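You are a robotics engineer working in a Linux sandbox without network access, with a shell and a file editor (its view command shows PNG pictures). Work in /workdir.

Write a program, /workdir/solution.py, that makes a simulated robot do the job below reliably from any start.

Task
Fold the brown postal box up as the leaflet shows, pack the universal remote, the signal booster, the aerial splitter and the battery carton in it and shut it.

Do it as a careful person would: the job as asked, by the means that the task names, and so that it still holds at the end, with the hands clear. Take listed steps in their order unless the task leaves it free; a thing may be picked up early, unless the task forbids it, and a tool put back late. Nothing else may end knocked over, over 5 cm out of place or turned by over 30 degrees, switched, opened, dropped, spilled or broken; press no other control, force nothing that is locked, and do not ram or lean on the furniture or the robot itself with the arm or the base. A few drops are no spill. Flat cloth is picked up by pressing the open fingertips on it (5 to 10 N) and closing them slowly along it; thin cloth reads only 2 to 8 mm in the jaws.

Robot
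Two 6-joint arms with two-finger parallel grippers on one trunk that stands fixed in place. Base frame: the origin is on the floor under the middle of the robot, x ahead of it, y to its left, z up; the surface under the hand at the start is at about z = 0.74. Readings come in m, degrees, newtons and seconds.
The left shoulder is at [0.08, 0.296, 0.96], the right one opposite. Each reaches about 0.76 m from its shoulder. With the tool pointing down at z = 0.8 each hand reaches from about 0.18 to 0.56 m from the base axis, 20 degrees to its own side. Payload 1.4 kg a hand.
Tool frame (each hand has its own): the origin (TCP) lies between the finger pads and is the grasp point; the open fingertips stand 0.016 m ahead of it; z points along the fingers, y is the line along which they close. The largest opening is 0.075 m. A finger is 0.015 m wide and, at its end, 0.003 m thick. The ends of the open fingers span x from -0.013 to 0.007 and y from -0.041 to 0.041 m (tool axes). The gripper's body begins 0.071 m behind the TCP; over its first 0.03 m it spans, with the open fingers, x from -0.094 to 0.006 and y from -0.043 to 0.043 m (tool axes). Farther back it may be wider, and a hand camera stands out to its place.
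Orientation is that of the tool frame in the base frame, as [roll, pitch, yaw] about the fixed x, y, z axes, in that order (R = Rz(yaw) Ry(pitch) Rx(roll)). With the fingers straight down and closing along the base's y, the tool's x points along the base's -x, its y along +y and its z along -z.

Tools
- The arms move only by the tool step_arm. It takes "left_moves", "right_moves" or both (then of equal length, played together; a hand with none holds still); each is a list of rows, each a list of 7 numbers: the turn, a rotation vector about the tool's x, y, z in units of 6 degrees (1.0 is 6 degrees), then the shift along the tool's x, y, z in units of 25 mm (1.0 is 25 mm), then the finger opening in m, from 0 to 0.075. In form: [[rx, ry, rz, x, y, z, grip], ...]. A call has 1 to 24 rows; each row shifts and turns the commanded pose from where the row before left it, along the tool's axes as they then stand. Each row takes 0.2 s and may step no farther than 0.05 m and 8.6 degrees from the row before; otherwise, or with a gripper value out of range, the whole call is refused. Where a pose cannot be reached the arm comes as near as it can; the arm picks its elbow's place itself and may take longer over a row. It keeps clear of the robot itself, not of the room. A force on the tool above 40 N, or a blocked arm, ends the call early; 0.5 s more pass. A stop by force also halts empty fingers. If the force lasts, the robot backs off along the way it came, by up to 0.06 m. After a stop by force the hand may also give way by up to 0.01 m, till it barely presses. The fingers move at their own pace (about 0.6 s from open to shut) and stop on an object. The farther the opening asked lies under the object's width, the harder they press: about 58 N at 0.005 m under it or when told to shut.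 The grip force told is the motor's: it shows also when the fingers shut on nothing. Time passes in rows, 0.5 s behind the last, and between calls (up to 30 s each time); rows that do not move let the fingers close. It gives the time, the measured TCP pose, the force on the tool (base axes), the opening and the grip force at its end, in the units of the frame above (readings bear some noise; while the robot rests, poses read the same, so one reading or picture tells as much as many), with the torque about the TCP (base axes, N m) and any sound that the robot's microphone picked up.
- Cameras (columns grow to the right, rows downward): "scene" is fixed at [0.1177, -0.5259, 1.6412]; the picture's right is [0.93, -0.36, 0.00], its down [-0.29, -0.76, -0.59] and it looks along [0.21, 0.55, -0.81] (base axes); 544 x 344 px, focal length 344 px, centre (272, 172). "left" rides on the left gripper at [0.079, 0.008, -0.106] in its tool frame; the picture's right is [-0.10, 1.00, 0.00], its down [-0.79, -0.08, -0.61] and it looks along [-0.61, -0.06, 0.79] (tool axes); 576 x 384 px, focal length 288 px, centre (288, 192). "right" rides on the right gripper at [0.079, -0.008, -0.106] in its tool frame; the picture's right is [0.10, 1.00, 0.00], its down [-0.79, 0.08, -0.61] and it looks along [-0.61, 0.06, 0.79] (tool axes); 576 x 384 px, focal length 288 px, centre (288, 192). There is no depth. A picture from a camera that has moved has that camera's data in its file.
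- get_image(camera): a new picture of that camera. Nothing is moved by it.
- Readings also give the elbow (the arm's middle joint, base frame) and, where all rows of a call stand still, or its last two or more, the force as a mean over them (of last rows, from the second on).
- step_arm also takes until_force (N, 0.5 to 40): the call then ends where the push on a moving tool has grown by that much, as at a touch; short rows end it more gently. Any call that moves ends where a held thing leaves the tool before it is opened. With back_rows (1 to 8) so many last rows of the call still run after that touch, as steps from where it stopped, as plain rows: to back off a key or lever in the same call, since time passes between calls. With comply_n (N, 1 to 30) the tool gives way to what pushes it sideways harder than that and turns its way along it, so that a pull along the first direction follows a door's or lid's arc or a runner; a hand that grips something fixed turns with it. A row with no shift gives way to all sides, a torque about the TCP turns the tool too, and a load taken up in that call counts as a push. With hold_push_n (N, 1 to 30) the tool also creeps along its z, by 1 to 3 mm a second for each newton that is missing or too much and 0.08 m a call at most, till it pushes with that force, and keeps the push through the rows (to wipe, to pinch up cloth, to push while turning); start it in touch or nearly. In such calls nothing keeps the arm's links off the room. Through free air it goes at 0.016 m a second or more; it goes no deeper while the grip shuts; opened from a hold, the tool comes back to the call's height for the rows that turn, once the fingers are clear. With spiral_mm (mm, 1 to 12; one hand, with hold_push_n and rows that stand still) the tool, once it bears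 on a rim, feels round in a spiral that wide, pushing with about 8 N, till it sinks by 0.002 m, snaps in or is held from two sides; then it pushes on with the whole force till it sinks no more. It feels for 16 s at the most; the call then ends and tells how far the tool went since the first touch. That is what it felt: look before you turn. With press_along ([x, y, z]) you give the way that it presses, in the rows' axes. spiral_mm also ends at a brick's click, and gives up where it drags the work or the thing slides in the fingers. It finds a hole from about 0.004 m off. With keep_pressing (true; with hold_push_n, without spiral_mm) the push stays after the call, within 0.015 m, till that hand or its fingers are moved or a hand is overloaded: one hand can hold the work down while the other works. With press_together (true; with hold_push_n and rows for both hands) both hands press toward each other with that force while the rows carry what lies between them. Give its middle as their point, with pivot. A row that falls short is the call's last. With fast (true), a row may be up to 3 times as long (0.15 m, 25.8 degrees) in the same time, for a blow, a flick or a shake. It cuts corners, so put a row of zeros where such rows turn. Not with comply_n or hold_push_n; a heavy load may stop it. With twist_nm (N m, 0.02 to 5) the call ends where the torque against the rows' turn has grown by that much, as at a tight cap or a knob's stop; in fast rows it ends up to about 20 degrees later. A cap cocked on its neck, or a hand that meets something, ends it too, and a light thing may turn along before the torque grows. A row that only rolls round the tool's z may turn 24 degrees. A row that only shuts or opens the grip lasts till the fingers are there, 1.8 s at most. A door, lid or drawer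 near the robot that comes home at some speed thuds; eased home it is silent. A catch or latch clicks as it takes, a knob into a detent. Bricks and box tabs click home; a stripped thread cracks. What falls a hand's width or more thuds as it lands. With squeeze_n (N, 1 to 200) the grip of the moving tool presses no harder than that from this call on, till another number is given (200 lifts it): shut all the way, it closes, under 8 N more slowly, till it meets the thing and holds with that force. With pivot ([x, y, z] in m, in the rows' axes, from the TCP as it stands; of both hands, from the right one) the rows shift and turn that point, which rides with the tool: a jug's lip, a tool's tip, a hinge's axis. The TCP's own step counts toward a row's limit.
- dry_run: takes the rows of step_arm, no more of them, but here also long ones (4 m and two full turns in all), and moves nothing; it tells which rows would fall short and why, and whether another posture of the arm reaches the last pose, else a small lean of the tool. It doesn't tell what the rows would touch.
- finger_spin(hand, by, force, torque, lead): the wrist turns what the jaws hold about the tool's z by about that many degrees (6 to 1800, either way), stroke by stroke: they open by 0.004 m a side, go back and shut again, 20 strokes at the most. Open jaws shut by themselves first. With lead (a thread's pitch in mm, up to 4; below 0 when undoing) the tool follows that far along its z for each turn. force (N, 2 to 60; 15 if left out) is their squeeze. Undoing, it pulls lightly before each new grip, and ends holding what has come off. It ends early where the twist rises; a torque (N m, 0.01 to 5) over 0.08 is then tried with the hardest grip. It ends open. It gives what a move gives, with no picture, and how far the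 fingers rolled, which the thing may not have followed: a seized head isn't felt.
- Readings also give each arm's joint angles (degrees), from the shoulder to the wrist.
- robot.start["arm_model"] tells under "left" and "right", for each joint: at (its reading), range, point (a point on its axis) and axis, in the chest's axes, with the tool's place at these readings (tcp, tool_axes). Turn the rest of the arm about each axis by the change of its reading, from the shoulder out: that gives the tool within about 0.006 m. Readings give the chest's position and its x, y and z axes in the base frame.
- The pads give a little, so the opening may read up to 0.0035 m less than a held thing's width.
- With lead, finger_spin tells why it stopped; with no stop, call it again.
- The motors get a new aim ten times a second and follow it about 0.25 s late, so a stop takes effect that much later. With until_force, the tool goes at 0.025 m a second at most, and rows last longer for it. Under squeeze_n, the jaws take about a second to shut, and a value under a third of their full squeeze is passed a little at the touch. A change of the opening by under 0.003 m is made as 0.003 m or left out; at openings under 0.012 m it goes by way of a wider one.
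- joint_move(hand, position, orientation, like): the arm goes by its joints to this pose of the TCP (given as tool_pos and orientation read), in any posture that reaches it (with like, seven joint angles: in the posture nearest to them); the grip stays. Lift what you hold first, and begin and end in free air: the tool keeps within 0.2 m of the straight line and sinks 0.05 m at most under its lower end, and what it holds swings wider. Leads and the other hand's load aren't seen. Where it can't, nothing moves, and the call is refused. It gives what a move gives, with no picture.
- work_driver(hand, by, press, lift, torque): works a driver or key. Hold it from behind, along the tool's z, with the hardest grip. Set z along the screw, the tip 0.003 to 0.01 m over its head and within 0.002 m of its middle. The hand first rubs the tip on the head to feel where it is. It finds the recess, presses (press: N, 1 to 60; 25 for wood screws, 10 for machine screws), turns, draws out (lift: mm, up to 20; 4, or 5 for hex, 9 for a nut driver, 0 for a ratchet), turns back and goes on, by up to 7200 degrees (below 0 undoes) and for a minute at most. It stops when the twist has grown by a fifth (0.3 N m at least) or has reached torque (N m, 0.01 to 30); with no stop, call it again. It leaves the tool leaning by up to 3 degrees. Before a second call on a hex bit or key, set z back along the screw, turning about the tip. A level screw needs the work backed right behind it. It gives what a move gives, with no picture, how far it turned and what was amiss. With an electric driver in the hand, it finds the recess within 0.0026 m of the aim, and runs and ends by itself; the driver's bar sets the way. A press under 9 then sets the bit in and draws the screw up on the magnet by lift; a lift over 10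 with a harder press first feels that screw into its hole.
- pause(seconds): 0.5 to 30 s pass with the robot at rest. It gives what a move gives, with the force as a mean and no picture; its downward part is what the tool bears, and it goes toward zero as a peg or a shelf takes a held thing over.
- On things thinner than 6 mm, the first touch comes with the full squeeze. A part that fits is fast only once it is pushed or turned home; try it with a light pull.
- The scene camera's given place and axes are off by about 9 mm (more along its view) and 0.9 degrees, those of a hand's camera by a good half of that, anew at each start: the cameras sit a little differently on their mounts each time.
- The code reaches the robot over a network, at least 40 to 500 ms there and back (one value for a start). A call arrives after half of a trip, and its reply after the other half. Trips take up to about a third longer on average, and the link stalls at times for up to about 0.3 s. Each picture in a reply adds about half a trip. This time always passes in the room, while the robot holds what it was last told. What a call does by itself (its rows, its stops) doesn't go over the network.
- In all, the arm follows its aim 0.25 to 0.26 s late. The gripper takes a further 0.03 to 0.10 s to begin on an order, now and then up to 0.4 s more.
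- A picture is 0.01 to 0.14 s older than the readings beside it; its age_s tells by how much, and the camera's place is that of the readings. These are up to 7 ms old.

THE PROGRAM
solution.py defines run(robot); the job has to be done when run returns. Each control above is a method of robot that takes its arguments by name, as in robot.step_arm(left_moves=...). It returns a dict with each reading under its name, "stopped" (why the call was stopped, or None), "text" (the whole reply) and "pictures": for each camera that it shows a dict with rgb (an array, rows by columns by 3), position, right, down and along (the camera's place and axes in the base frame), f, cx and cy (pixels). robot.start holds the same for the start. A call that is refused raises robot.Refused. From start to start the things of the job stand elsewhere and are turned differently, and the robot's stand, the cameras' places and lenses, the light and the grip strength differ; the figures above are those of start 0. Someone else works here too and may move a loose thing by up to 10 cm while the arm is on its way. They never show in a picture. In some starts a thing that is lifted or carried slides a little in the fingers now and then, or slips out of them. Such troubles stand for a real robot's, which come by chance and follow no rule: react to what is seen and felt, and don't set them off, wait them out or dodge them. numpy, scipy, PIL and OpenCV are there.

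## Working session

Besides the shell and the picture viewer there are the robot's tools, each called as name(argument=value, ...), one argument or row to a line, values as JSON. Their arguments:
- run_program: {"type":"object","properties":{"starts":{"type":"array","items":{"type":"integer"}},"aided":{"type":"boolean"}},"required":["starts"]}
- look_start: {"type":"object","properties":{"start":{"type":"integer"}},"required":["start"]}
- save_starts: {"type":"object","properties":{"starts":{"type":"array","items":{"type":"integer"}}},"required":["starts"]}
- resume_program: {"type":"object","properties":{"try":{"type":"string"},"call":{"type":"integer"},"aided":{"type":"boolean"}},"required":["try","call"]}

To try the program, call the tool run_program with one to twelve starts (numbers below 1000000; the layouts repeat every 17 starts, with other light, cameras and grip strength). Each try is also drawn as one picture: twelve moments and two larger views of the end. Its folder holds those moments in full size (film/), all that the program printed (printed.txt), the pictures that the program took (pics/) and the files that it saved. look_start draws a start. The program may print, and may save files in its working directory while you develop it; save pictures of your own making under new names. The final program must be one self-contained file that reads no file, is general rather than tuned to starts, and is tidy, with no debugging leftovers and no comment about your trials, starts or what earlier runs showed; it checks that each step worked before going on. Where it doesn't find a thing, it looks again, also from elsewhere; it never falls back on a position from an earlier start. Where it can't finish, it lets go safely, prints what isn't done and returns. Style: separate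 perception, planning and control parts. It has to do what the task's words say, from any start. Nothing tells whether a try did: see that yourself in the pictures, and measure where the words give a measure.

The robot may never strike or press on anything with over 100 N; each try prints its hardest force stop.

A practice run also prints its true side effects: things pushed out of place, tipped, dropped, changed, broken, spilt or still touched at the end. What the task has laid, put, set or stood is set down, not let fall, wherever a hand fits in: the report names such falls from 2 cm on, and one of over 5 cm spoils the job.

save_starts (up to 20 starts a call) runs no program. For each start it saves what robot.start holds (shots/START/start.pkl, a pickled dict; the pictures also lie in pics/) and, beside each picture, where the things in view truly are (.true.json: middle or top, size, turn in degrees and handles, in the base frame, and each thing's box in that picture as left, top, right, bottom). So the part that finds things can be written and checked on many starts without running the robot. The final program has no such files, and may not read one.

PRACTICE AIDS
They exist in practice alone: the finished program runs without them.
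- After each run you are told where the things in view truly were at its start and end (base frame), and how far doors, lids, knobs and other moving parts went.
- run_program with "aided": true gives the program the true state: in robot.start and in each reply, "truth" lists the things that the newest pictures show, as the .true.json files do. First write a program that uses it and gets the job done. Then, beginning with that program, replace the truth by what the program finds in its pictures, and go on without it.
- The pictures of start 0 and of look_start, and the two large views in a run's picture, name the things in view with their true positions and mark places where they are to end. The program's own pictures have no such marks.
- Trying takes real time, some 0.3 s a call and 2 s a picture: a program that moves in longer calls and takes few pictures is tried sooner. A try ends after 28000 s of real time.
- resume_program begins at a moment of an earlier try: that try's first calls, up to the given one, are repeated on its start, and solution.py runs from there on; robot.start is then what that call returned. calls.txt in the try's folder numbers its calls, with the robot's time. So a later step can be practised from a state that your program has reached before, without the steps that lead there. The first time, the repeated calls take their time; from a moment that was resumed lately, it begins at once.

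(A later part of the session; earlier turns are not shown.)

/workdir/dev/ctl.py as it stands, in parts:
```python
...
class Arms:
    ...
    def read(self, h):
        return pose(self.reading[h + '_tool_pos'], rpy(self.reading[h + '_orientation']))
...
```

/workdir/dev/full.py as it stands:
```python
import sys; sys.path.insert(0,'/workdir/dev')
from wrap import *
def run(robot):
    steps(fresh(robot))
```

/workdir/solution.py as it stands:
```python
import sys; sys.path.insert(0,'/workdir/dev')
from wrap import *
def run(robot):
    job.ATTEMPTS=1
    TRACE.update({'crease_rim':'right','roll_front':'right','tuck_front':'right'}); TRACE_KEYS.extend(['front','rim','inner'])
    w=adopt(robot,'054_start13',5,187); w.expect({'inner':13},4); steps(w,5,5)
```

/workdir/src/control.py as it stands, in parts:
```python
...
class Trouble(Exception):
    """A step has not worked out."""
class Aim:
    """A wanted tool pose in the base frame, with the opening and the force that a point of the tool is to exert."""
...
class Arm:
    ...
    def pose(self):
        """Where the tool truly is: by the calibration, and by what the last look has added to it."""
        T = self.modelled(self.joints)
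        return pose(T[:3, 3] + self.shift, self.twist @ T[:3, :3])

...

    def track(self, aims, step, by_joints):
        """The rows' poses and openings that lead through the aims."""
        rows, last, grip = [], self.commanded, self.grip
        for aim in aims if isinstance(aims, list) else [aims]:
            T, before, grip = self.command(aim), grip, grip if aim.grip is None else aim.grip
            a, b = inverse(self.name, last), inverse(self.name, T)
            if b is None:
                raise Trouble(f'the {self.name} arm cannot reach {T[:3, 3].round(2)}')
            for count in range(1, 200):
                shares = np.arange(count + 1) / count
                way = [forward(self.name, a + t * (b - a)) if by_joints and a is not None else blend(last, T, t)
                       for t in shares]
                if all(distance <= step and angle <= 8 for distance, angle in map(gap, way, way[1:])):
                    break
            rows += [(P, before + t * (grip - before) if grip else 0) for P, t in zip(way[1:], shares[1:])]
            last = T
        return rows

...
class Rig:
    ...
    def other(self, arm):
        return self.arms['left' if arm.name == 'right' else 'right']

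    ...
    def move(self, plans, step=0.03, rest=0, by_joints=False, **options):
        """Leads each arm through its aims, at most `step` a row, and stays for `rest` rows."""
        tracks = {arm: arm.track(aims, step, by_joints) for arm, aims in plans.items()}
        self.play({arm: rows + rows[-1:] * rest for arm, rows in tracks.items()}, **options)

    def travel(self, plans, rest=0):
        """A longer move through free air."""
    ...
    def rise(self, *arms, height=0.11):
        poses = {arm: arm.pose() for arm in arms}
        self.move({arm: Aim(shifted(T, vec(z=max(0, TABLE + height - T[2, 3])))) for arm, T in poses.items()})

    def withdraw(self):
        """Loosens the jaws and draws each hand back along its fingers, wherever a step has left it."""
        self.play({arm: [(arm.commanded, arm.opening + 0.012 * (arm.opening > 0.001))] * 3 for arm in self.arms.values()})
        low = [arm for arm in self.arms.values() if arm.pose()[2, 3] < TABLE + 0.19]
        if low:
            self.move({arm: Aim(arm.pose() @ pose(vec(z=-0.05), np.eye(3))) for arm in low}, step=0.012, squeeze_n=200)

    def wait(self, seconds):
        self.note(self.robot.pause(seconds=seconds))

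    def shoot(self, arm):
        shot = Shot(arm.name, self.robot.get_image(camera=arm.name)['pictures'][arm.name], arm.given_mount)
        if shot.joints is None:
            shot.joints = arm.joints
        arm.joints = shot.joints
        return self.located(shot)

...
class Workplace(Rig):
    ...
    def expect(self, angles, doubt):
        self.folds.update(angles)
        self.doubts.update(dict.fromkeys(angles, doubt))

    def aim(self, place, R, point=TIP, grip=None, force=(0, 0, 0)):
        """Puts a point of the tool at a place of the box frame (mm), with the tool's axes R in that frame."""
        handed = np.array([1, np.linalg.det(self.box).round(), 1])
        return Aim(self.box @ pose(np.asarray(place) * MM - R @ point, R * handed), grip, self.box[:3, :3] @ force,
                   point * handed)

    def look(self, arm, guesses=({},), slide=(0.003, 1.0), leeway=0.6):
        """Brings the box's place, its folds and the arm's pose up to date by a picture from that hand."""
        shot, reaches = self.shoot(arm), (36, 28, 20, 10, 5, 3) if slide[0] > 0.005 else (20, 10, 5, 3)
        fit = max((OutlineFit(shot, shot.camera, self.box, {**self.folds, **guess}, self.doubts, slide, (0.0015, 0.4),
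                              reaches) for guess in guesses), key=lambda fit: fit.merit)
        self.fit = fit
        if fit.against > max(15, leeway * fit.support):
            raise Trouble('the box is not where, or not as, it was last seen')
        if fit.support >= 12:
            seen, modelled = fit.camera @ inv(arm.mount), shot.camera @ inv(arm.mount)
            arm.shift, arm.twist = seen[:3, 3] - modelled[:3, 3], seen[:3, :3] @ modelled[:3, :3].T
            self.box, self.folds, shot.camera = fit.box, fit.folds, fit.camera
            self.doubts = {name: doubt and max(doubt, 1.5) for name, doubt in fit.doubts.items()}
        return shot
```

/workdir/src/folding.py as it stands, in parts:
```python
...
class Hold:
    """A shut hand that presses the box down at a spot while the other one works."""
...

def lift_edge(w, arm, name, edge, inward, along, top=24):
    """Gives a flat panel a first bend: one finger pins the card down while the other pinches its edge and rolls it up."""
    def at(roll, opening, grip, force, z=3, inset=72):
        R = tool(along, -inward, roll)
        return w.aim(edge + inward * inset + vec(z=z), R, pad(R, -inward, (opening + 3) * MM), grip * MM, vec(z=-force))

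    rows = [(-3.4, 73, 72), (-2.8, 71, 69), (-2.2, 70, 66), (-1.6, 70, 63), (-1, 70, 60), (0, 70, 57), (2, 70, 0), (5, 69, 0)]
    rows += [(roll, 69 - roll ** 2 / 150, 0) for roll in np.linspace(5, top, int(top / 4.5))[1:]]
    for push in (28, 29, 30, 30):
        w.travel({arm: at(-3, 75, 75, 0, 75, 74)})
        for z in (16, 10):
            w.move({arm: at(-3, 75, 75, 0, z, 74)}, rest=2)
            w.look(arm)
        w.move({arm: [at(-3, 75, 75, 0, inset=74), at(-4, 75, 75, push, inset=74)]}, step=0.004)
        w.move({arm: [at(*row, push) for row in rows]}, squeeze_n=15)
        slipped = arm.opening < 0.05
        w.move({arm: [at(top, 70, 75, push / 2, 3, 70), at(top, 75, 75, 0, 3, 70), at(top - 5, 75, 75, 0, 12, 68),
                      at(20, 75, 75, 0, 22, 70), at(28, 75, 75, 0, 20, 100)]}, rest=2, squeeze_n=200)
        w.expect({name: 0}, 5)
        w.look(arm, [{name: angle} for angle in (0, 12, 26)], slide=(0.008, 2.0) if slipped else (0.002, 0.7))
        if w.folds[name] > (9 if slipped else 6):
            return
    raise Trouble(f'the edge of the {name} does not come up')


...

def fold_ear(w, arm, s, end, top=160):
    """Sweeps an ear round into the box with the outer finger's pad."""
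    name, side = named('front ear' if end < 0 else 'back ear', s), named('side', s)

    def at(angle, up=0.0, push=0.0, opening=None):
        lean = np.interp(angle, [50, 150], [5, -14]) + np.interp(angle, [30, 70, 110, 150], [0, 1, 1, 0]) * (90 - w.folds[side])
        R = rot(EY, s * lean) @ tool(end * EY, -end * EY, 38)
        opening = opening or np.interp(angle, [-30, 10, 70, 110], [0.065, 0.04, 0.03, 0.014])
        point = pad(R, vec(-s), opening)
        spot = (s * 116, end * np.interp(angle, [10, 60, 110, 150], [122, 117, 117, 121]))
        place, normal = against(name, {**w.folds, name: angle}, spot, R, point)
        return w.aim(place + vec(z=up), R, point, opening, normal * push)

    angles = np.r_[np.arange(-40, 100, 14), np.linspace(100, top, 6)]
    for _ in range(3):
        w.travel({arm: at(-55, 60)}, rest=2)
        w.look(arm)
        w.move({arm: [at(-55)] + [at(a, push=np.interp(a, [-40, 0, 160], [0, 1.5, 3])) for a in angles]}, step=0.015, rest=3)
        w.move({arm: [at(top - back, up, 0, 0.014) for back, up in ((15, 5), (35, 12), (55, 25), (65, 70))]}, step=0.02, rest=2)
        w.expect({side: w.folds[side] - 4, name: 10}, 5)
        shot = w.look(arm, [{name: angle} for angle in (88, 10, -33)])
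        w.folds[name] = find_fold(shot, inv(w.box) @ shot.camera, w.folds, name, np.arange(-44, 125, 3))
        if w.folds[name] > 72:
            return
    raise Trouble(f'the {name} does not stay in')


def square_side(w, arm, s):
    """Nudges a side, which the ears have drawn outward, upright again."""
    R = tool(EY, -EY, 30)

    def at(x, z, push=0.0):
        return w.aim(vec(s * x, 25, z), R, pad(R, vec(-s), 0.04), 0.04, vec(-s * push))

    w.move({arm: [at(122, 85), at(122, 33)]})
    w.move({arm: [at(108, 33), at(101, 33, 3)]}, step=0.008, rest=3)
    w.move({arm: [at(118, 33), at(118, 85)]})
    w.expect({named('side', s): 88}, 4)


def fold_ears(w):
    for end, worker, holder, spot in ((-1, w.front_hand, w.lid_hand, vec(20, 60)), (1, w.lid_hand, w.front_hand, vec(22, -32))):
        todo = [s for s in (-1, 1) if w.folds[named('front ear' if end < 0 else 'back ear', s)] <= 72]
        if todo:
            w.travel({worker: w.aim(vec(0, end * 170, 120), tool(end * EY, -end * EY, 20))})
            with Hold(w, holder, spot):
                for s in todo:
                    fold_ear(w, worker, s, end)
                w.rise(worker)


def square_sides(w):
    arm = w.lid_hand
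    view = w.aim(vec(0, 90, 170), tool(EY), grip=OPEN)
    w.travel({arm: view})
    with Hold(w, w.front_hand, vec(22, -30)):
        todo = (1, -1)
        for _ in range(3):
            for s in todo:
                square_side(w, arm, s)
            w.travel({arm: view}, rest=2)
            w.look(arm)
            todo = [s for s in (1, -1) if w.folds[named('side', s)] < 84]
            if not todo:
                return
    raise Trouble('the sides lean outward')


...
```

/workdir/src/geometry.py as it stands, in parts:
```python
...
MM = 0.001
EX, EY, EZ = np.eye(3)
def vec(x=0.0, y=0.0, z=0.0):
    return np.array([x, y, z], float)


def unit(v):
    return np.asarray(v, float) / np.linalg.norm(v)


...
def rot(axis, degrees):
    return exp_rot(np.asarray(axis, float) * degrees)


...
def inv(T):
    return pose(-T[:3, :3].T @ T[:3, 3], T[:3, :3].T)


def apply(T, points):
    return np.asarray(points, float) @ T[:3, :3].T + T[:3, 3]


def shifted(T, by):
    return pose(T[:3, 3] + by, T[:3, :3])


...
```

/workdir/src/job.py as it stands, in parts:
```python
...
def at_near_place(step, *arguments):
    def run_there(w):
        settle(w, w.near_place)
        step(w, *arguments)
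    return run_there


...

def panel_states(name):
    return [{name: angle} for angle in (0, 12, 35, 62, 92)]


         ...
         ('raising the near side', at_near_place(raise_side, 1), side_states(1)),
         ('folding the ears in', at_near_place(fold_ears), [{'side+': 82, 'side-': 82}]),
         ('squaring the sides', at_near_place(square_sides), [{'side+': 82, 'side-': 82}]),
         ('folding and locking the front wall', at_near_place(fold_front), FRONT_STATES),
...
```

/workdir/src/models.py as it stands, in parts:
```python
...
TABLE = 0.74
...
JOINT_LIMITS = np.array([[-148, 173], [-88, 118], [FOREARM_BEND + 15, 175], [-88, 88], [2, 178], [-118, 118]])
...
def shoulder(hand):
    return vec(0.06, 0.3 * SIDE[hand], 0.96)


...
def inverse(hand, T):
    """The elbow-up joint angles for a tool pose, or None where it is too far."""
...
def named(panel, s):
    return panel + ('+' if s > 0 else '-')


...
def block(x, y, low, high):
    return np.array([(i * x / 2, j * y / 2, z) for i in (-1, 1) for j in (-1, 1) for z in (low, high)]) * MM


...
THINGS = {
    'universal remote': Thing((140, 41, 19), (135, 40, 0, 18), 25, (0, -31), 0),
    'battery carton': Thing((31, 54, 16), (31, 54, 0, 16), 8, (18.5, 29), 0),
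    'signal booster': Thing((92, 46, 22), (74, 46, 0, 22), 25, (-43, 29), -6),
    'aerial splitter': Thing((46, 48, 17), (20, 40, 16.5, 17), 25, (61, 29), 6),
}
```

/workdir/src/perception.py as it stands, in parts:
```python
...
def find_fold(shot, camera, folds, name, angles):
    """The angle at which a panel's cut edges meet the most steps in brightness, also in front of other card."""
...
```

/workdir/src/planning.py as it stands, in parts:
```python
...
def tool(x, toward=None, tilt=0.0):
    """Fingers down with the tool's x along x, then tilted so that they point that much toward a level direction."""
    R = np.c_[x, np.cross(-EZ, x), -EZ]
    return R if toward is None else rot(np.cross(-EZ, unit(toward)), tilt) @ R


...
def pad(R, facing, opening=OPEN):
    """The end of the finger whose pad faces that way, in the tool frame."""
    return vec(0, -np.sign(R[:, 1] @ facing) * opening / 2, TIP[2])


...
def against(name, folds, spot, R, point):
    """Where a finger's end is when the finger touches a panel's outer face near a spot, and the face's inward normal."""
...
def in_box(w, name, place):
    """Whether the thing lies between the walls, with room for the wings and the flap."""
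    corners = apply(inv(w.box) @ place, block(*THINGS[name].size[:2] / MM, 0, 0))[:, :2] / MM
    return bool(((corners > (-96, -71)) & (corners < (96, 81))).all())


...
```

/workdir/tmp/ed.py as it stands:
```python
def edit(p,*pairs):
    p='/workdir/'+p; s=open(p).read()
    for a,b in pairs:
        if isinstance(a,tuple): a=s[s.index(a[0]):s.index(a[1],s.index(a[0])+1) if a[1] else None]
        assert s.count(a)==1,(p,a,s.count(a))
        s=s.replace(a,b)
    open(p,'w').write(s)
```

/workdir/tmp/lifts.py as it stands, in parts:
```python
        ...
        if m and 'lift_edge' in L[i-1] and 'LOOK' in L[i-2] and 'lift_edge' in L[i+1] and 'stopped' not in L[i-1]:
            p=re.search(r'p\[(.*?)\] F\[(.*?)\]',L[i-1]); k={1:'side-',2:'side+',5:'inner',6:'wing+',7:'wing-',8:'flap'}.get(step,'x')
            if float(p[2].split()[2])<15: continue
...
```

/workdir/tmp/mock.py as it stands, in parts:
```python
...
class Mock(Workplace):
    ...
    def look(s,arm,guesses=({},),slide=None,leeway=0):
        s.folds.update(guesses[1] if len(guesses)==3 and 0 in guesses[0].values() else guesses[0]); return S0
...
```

```bash
cd /workdir
python - <<'E'
import sys; sys.path.insert(0,'tmp')
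from ed import edit
edit('src/folding.py',
(('def fold_ear(w, arm, s, end, top=160):','def square_side(w'), '''def ear_name(s, end):
    return named('front ear' if end < 0 else 'back ear', s)


def fold_ear(w, s, end, top=160):
    """Sweeps an ear round into the box with the outer finger's pad; the inner finger passes wide of its end."""
    name, side = ear_name(s, end), named('side', s)
    arm, spot = (w.front_hand, vec(20, 60)) if end < 0 else (w.lid_hand, vec(22, -32))

    def at(angle, up=0.0, push=0.0):
        lean = np.interp(angle, [50, 150], [5, -14]) + np.interp(angle, [30, 70, 110, 150], [0, 1, 1, 0]) * (90 - w.folds[side])
        R = rot(EY, s * lean) @ tool(end * EY, -end * EY, 38)
        opening = np.interp(angle, [-30, 10], [0.065, 0.042])
        point = pad(R, vec(-s), opening)
        touch = (s * 116, end * np.interp(angle, [10, 60, 110, 150], [122, 117, 117, 121]))
        place, normal = against(name, {**w.folds, name: angle}, touch, R, point)
        return w.aim(place + vec(z=up), R, point, opening, normal * push)

    def measure():
        w.travel({arm: at(95, 70)}, rest=2)
        shot = w.look(arm, [{name: angle} for angle in (88, 45, 10, -33)])
        w.expect({name: find_fold(shot, inv(w.box) @ shot.camera, w.folds, name, np.arange(-44, 125, 3))}, 3)

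    def sweep():
        first = max(w.folds[name] - 25, -55)
        angles = np.r_[np.arange(first + 15, 100, 14), np.linspace(100, top, 6)]
        w.travel({arm: at(first, 60)}, rest=2)
        w.look(arm)
        w.move({arm: [at(first)] + [at(a, push=np.interp(a, [-40, 0, 160], [0, 1.5, 3])) for a in angles]}, step=0.015, rest=3)
        w.move({arm: [at(top - back, up) for back, up in ((15, 5), (35, 12), (55, 25), (65, 70))]}, step=0.02)
        w.expect({side: w.folds[side] - 4, name: 10}, 5)

    w.rise(arm)
    w.travel({arm: w.aim(vec(0, end * 170, 120), tool(end * EY, -end * EY, 20))})
    with Hold(w, w.other(arm), spot):
        if w.folds[name] > 0:
            measure()
        for _ in range(3):
            if w.folds[name] <= 72:
                sweep()
                measure()
        w.rise(arm)
    if w.folds[name] <= 72:
        raise Trouble(f'the {name} does not stay in')


'''),
(('def fold_ears(w):','def square_sides'),''),
("    for push in (28, 29, 30, 30):\n","    for dip in (0.8, 2.0, 3.0, 4.0):      # a finger that has ridden over the edge is set lower\n"),
("def lift_edge(w, arm, name, edge, inward, along, top=24):","def lift_edge(w, arm, name, edge, inward, along, top=24, push=29):"),
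("at(-4, 75, 75, push, inset=74)]}, step=0.004)\n        w.move({arm: [at(*row, push) for row in rows]}, squeeze_n=15)",
 "at(-4 - dip, 75, 75, push, inset=74)]}, step=0.004)\n        w.move({arm: [at(roll - dip * (1 - roll / top), opening, grip, push) for roll, opening, grip in rows]}, squeeze_n=15)"),
)
edit('src/job.py',
("def panel_states(name):\n    return [{name: angle} for angle in (0, 12, 35, 62, 92)]\n",
 "def ear_states(s, end):\n    return [{named('side', s): 84, ear_name(s, end): angle} for angle in (-33, 0, 25, 55, 88)]\n\n\ndef panel_states(name):\n    return [{name: angle} for angle in (0, 12, 35, 62, 92)]\n"),
("         ('folding the ears in', at_near_place(fold_ears), [{'side+': 82, 'side-': 82}]),\n",
 "         *(('folding an ear in', at_near_place(fold_ear, s, end), ear_states(s, end)) for end in (-1, 1) for s in (-1, 1)),\n"))
edit('src/control.py',
("    def track(self, aims, step, by_joints):",'''    def within_reach(self, T):
        """The pose, moved toward the shoulder if the arm would have to stretch out for it."""
        out = unit((T[:3, 3] - shoulder(self.name)) * [1, 1, 0])
        for nearer in (shifted(T, -back * out) for back in np.arange(0, 0.15, 0.01)):
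            q = inverse(self.name, nearer)
            if q is not None and q[2] > JOINT_LIMITS[2, 0] + 12:
                return nearer
        return T

    def track(self, aims, step, by_joints):'''),
("{arm: Aim(shifted(T, vec(z=max(0, TABLE + height - T[2, 3])))) for arm, T in poses.items()})",
 "{arm: Aim(arm.within_reach(shifted(T, vec(z=max(0, TABLE + height - T[2, 3]))))) for arm, T in poses.items()})"),
("            self.move({arm: Aim(arm.pose() @ pose(vec(z=-0.05), np.eye(3))) for arm in low}, step=0.012, squeeze_n=200)",
 "            self.move({arm: Aim(arm.within_reach(arm.pose() @ pose(vec(z=-0.05), np.eye(3)))) for arm in low},\n                      step=0.012, squeeze_n=200)"),
(("    def wait(self, seconds):","    def shoot(self"),""))
edit('src/planning.py',
('''    """Whether the thing lies between the walls, with room for the wings and the flap."""
    corners = apply(inv(w.box) @ place, block(*THINGS[name].size[:2] / MM, 0, 0))[:, :2] / MM
    return bool(((corners > (-96, -71)) & (corners < (96, 81))).all())''',
'''    """Whether the thing lies between the walls."""
    corners = apply(inv(w.box) @ place, THINGS[name].seen)[:, :2] / MM
    return bool(((corners > (-100, -75)) & (corners < (100, 83))).all())'''))
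E
grep -n "wait(" src/*.py; sed -n 209,290p src/perception.py; cat src/geometry.py | head -30; cat tmp/mock.py | head -60
```

```text
def find_fold(shot, camera, folds, name, angles):
    """The angle at which a panel's cut edges meet the most steps in brightness, also in front of other card."""
    light = np.log(shot.colours(0.7).sum(2) + 20)
    known = np.logical_or(*shot.card_and_background)
    parent, crease, axis, _ = PANELS[name]
    cut = (EDGE_PANEL == list(PANELS).index(name)) & (np.abs((EDGE_POINT - crease[:2]) @ np.cross(axis, EZ)[:2]) > 0.012)
    scores = []
    for angle in angles:
        poses = panel_poses({**folds, name: angle})
        panel, flat, u, n = edges_in_view(shot, camera, poses, cut)
        seen = ~meets_card(poses, camera[:3, 3], placed(poses, panel, flat) - camera[:3, 3], 0.96)
        at = np.moveaxis(u[seen, None] + n[seen, None] * np.arange(-4, 5)[None, :, None], -1, 0)[::-1]
        profile = ndimage.map_coordinates(light, at, order=1, mode='nearest')
        steps = np.abs(profile[:, 2:] - profile[:, :-2]).max(1, initial=0)
        scores.append(((np.minimum(steps, 0.3) - 0.1) * ndimage.map_coordinates(known, at[..., -1], order=0)).sum())
    return float(angles[np.argmax(scores)])


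def find_steps(shot, u, n, reach):
    """Along each normal, the step from the card to the background: its offset, and whether there is one."""
    s = np.arange(-reach - 3, reach + 3.01, 0.5)
    at = np.moveaxis(u[:, None] + n[:, None] * s[None, :, None], -1, 0)[::-1]
    rgb = shot.colours()
    warm = ndimage.map_coordinates(rgb[..., 0] - rgb[..., 2], at, order=1)
    hue = warm / (ndimage.map_coordinates(rgb.sum(2), at, order=1) + 40)
    behind = ndimage.map_coordinates(shot.card_and_background[1], at, order=0) | (hue < -0.06)
    step = (warm[:, 4:-8] - warm[:, 8:-4]) * ((hue[:, :-12] > np.maximum(0.07, hue[:, 12:] + 0.08)) & behind[:, 12:])
    i, best = np.arange(len(u)), step.argmax(1)
    found = (step[i, best] > 10) & (best > 0) & (best < step.shape[1] - 1)
    k = np.clip(best, 1, step.shape[1] - 2)
    bend = np.minimum(step[i, k - 1] - 2 * step[i, k] + step[i, k + 1], -1e-3)
    return s[6:-6][k] + 0.5 * np.clip(0.5 * (step[i, k - 1] - step[i, k + 1]) / bend, -1, 1), found


class OutlineFit:
    """Refines the box frame, the camera's pose and the fold angles on the card's outline in one picture.

    slide and play tell how far (m, degrees) the box and the camera may be off, doubts how far each fold may be.
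    """

    def __init__(self, shot, camera, box, folds, doubts, slide, play, reaches):
        loose = [name for name in doubts if doubts[name] > 0]
        spread = np.r_[slide[0], slide[0], slide[1], np.repeat(play, 3), [doubts[name] for name in loose]]

        def state(x):
            x = x * spread
            return (box @ pose(vec(*x[:2]), rot(EZ, x[2])), camera @ pose(x[3:6], exp_rot(x[6:9])),
                    {**folds, **{name: folds[name] + change for name, change in zip(loose, x[9:])}})

        def view(x):
            frame, eye, bent = state(x)
            return inv(frame) @ eye, bent

        def residuals(x):
            eye, bent = view(x)
            return np.r_[((shot.project(eye, placed(panel_poses(bent), panel, flat)) - seen) * n).sum(1) / 1.5, x]

        x = np.zeros(len(spread))
        for reach in reaches:
            panel, flat, u, normals = silhouette(shot, *view(x))
            offset, found = find_steps(shot, u, normals, reach)
            panel, flat, n, seen = panel[found], flat[found], normals[found], (u + normals * offset[:, None])[found]
            x, covariance = least_squares(residuals, x, len(n), reach / 5)
        self.box, self.camera, self.folds = state(x)
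        covariance = covariance * np.outer(spread, spread)
        self.camera_covariance = covariance[3:9, 3:9]
        self.doubts = {**doubts, **dict(zip(loose, np.sqrt(np.diag(covariance)[9:])))}
        self.support = int((np.abs(residuals(x)[:len(n)]) < 0.8).sum())
        card, behind = shot.card_and_background
        inner, outer = (np.moveaxis(u + k * normals, -1, 0)[::-1] for k in (-2.5, 5))
        self.against = int((ndimage.map_coordinates(behind, inner, order=0) | ndimage.map_coordinates(card, outer, order=0)).sum())
        self.merit = self.support - self.against - x @ x / 2


# ---- Calibration -----------------------------------------------------------------------------------------------------

FINGER_ENDS = np.array([(0.007, -0.0385, 0.0135), (0.007, 0.0385, 0.0135)])
CALIBRATION_SPREAD = np.array([1, 1, 1, 2.5, 2.5, 2.5, 0.005, 0.005, 0.008, 0.5, 0.5, 0.5])
ARM_PLAY = np.diag(np.repeat([0.0006, 0.2], 3) ** 2)


def find_finger_ends(shots):
import re
from functools import cached_property, partial
from itertools import product

import cv2
import numpy as np
from scipy import ndimage
from scipy.spatial.transform import Rotation

# ======================================================================================================================
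# Geometry
# ======================================================================================================================

MM = 0.001
EX, EY, EZ = np.eye(3)


def vec(x=0.0, y=0.0, z=0.0):
    return np.array([x, y, z], float)


def unit(v):
    return np.asarray(v, float) / np.linalg.norm(v)


def cos_sin(degrees):
    return np.cos(np.radians(degrees)), np.sin(np.radians(degrees))


def wrap(degrees, period=360):
"""kinematic rehearsal of all folding steps (catches crashes, shows joint margins)"""
from sv import *
import folding,surveying
st=pickle.load(open('/workdir/shots/0/start.pkl','rb'))
class R0: start=st
class S0: camera=np.eye(4)
folding.find_fold=lambda *a:88.
class Mock(Workplace):
    def play(s,tracks,**o):
        for arm,tr in tracks.items():
            import traceback
            who=[x.name for x in traceback.extract_stack() if 'src/fold' in x.filename][-1:]
            for T,g in tr:
                q=inverse(arm.name,T); d=np.minimum(q-JOINT_LIMITS[:,0],JOINT_LIMITS[:,1]-q) if q is not None else np.full(6,-99)
                s.rec.append((round(d.min()),arm.name[0]+str(d.argmin()+1),who)); s.rec2.append((round(clearance(TRUNK,hand_points(T,g))*1000),who))
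            arm.commanded=arm.read=tr[-1][0]; arm.grip=tr[-1][1]; arm.joints=inverse(arm.name,arm.read); arm.opening=0.062; arm.force=vec()
        s.clicks=2
    def look(s,arm,guesses=({},),slide=None,leeway=0):
        s.folds.update(guesses[1] if len(guesses)==3 and 0 in guesses[0].values() else guesses[0]); return S0
for x,y,hd in ((.395,.03,-90),(.385,0,-90),(.415,.045,-90),(.395,-.03,90)):
    w=Mock(R0); w.front_hand,w.lid_hand=[w.arms['left'],w.arms['right']][::-hd//90]; out=[]
    def again(st):
        w.folds.update(st); fold_front(w)
    def lid(st):
        w.folds.update(st); shut_lid(w)
    for n,f in (('far',lambda:raise_side(w,-1)),('near',lambda:raise_side(w,1)),('ears',lambda:fold_ears(w)),('sq',lambda:square_sides(w)),('front',lambda:fold_front(w)),('fr2',lambda:again(FRONT_STATES[3])),('fr3',lambda:again(FRONT_STATES[5])),('w+',lambda:fold_wing(w,1)),('w-',lambda:fold_wing(w,-1)),('flap',lambda:fold_flap(w)),('shut',lambda:shut_lid(w)),('shut2',lambda:lid(LID_STATES[4]))):
        w.box=box_frame(.34,.05*np.sign(-hd),hd) if n=='far' else box_frame(x,y,hd)
        w.rec=[];w.rec2=[]; f(); m=min(w.rec); m2=min(w.rec2); out.append(f'{n}:{m[0]}{m[1]}{m[2] if m[0]<5 else ""}/{m2[0]}{m2[1] if m2[0]<5 else ""}')
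    print(x,y,*out)
```

```bash
cd /workdir; sed -i "s/{1:'side-',2:'side+',5:'inner',6:'wing+',7:'wing-',8:'flap'}/{1:'side-',2:'side+',8:'inner',9:'wing+',10:'wing-',11:'flap'}/" tmp/lifts.py
sed -i "s/('ears',lambda:fold_ears(w))/('ears',lambda:[fold_ear(w,s,e) for e in (-1,1) for s in (-1,1)])/; s/arm.opening=0.062;/arm.opening=0.062 if 'lock_front' not in who else .008;/; s/if 'src\/fold' in x.filename\]\[-1:\]/if 'src\/fold' in x.filename][-1:]/" tmp/mock.py; cd tmp; time python mock.py; cd ..
```

```text
Traceback (most recent call last):
  File "/workdir/tmp/mock.py", line 28, in <module>
    w.rec=[];w.rec2=[]; f(); m=min(w.rec); m2=min(w.rec2); out.append(f'{n}:{m[0]}{m[1]}{m[2] if m[0]<5 else ""}/{m2[0]}{m2[1] if m2[0]<5 else ""}')
                        ~^^
  File "/workdir/tmp/mock.py", line 26, in <lambda>
    for n,f in (('far',lambda:raise_side(w,-1)),('near',lambda:raise_side(w,1)),('ears',lambda:[fold_ear(w,s,e) for e in (-1,1) for s in (-1,1)]),('sq',lambda:square_sides(w)),('front',lambda:fold_front(w)),('fr2',lambda:again(FRONT_STATES[3])),('fr3',lambda:again(FRONT_STATES[5])),('w+',lambda:fold_wing(w,1)),('w-',lambda:fold_wing(w,-1)),('flap',lambda:fold_flap(w)),('shut',lambda:shut_lid(w)),('shut2',lambda:lid(LID_STATES[4]))):
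                                                                                                                                                                                                ~~~~~~~~~~^^^
  File "/workdir/src/folding.py", line 388, in fold_front
    raise Trouble('the tabs of the front wall are not home')
control.Trouble: the tabs of the front wall are not home

real	0m1.328s
user	0m1.467s
sys	0m0.045s
```

```bash
cd /workdir/tmp; python - <<'E'
s=open('mock.py').read()
s=s.replace("w.rec=[];w.rec2=[]; f(); m=","w.rec=[];w.rec2=[]\n        try: f()\n        except Trouble as e: out.append('T:'+str(e)[:25])\n        m=")
open('mock.py','w').write(s)
E
python mock.py
```

```text
0.395 0.03 far:3l4['lift_edge']/58 near:12l4/26 ears:23l3/41 sq:11r4/68 T:the tabs of the front wal front:12l4/63 T:the tabs of the front wal fr2:12l4/63 T:the tabs of the front wal fr3:12l4/63 w+:20r4/33 w-:19r4/107 flap:31r4/107 shut:8r4/62 shut2:8r4/63
0.385 0 far:3l4['lift_edge']/58 near:10l4/17 ears:23l3/31 sq:15r4/58 T:the tabs of the front wal front:10l4/56 T:the tabs of the front wal fr2:10l4/56 T:the tabs of the front wal fr3:10l4/56 w+:20r3/21 w-:20r4/97 flap:34r4/97 shut:11r4/56 shut2:11r4/56
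0.415 0.045 far:3l4['lift_edge']/58 near:9l4/45 ears:16r3/61 sq:6r4/88 T:the tabs of the front wal front:9r4/63 T:the tabs of the front wal fr2:11l4/63 T:the tabs of the front wal fr3:11l4/63 w+:16r4/52 w-:14r4/127 flap:28r4/127 shut:5r4/63 shut2:5r4/63
0.395 -0.03 far:10l4/58 near:12r4/26 ears:23r3/41 sq:11l4/68 T:the tabs of the front wal front:12r4/63 T:the tabs of the front wal fr2:12r4/63 T:the tabs of the front wal fr3:12r4/63 w+:20l4/33 w-:19l4/107 flap:31l4/107 shut:8l4/62 shut2:8l4/63
```

```bash
cd /workdir; cat > build.py <<'E'
"""Joins the modules in src/ into one file."""
import re,sys
HEAD='''"""Folds the brown postal box up as its leaflet shows, packs the four things in it and shuts it.

The parts, in order: geometry, models, perception, control, planning, the steps, and the job that runs them.
"""
'''
parts=[]
for m in 'geometry models perception control planning surveying handling folding job'.split():
    s=open(f'/workdir/src/{m}.py').read()
    parts.append(re.sub(r'\Afrom \w+ import \*\n+','',s).strip('\n'))
text=HEAD+'\n\n\n'.join(parts)+'\n'
text=text.replace("        self.fit = fit\n","")
open(sys.argv[1] if len(sys.argv)>1 else '/workdir/solution.py','w').write(text)
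E
python build.py tmp/final.py; python -m pyflakes tmp/final.py 2>&1 | head; python -c "
import sys; sys.path.insert(0,'tmp'); import final"; awk 'length>130' tmp/final.py | wc -l; awk '{print length}' tmp/final.py | sort -n | tail -1; cp dev/full.py solution.py; cp -r src backup/src_067
```

```text
python3.13: No module named pyflakes
6
136
```

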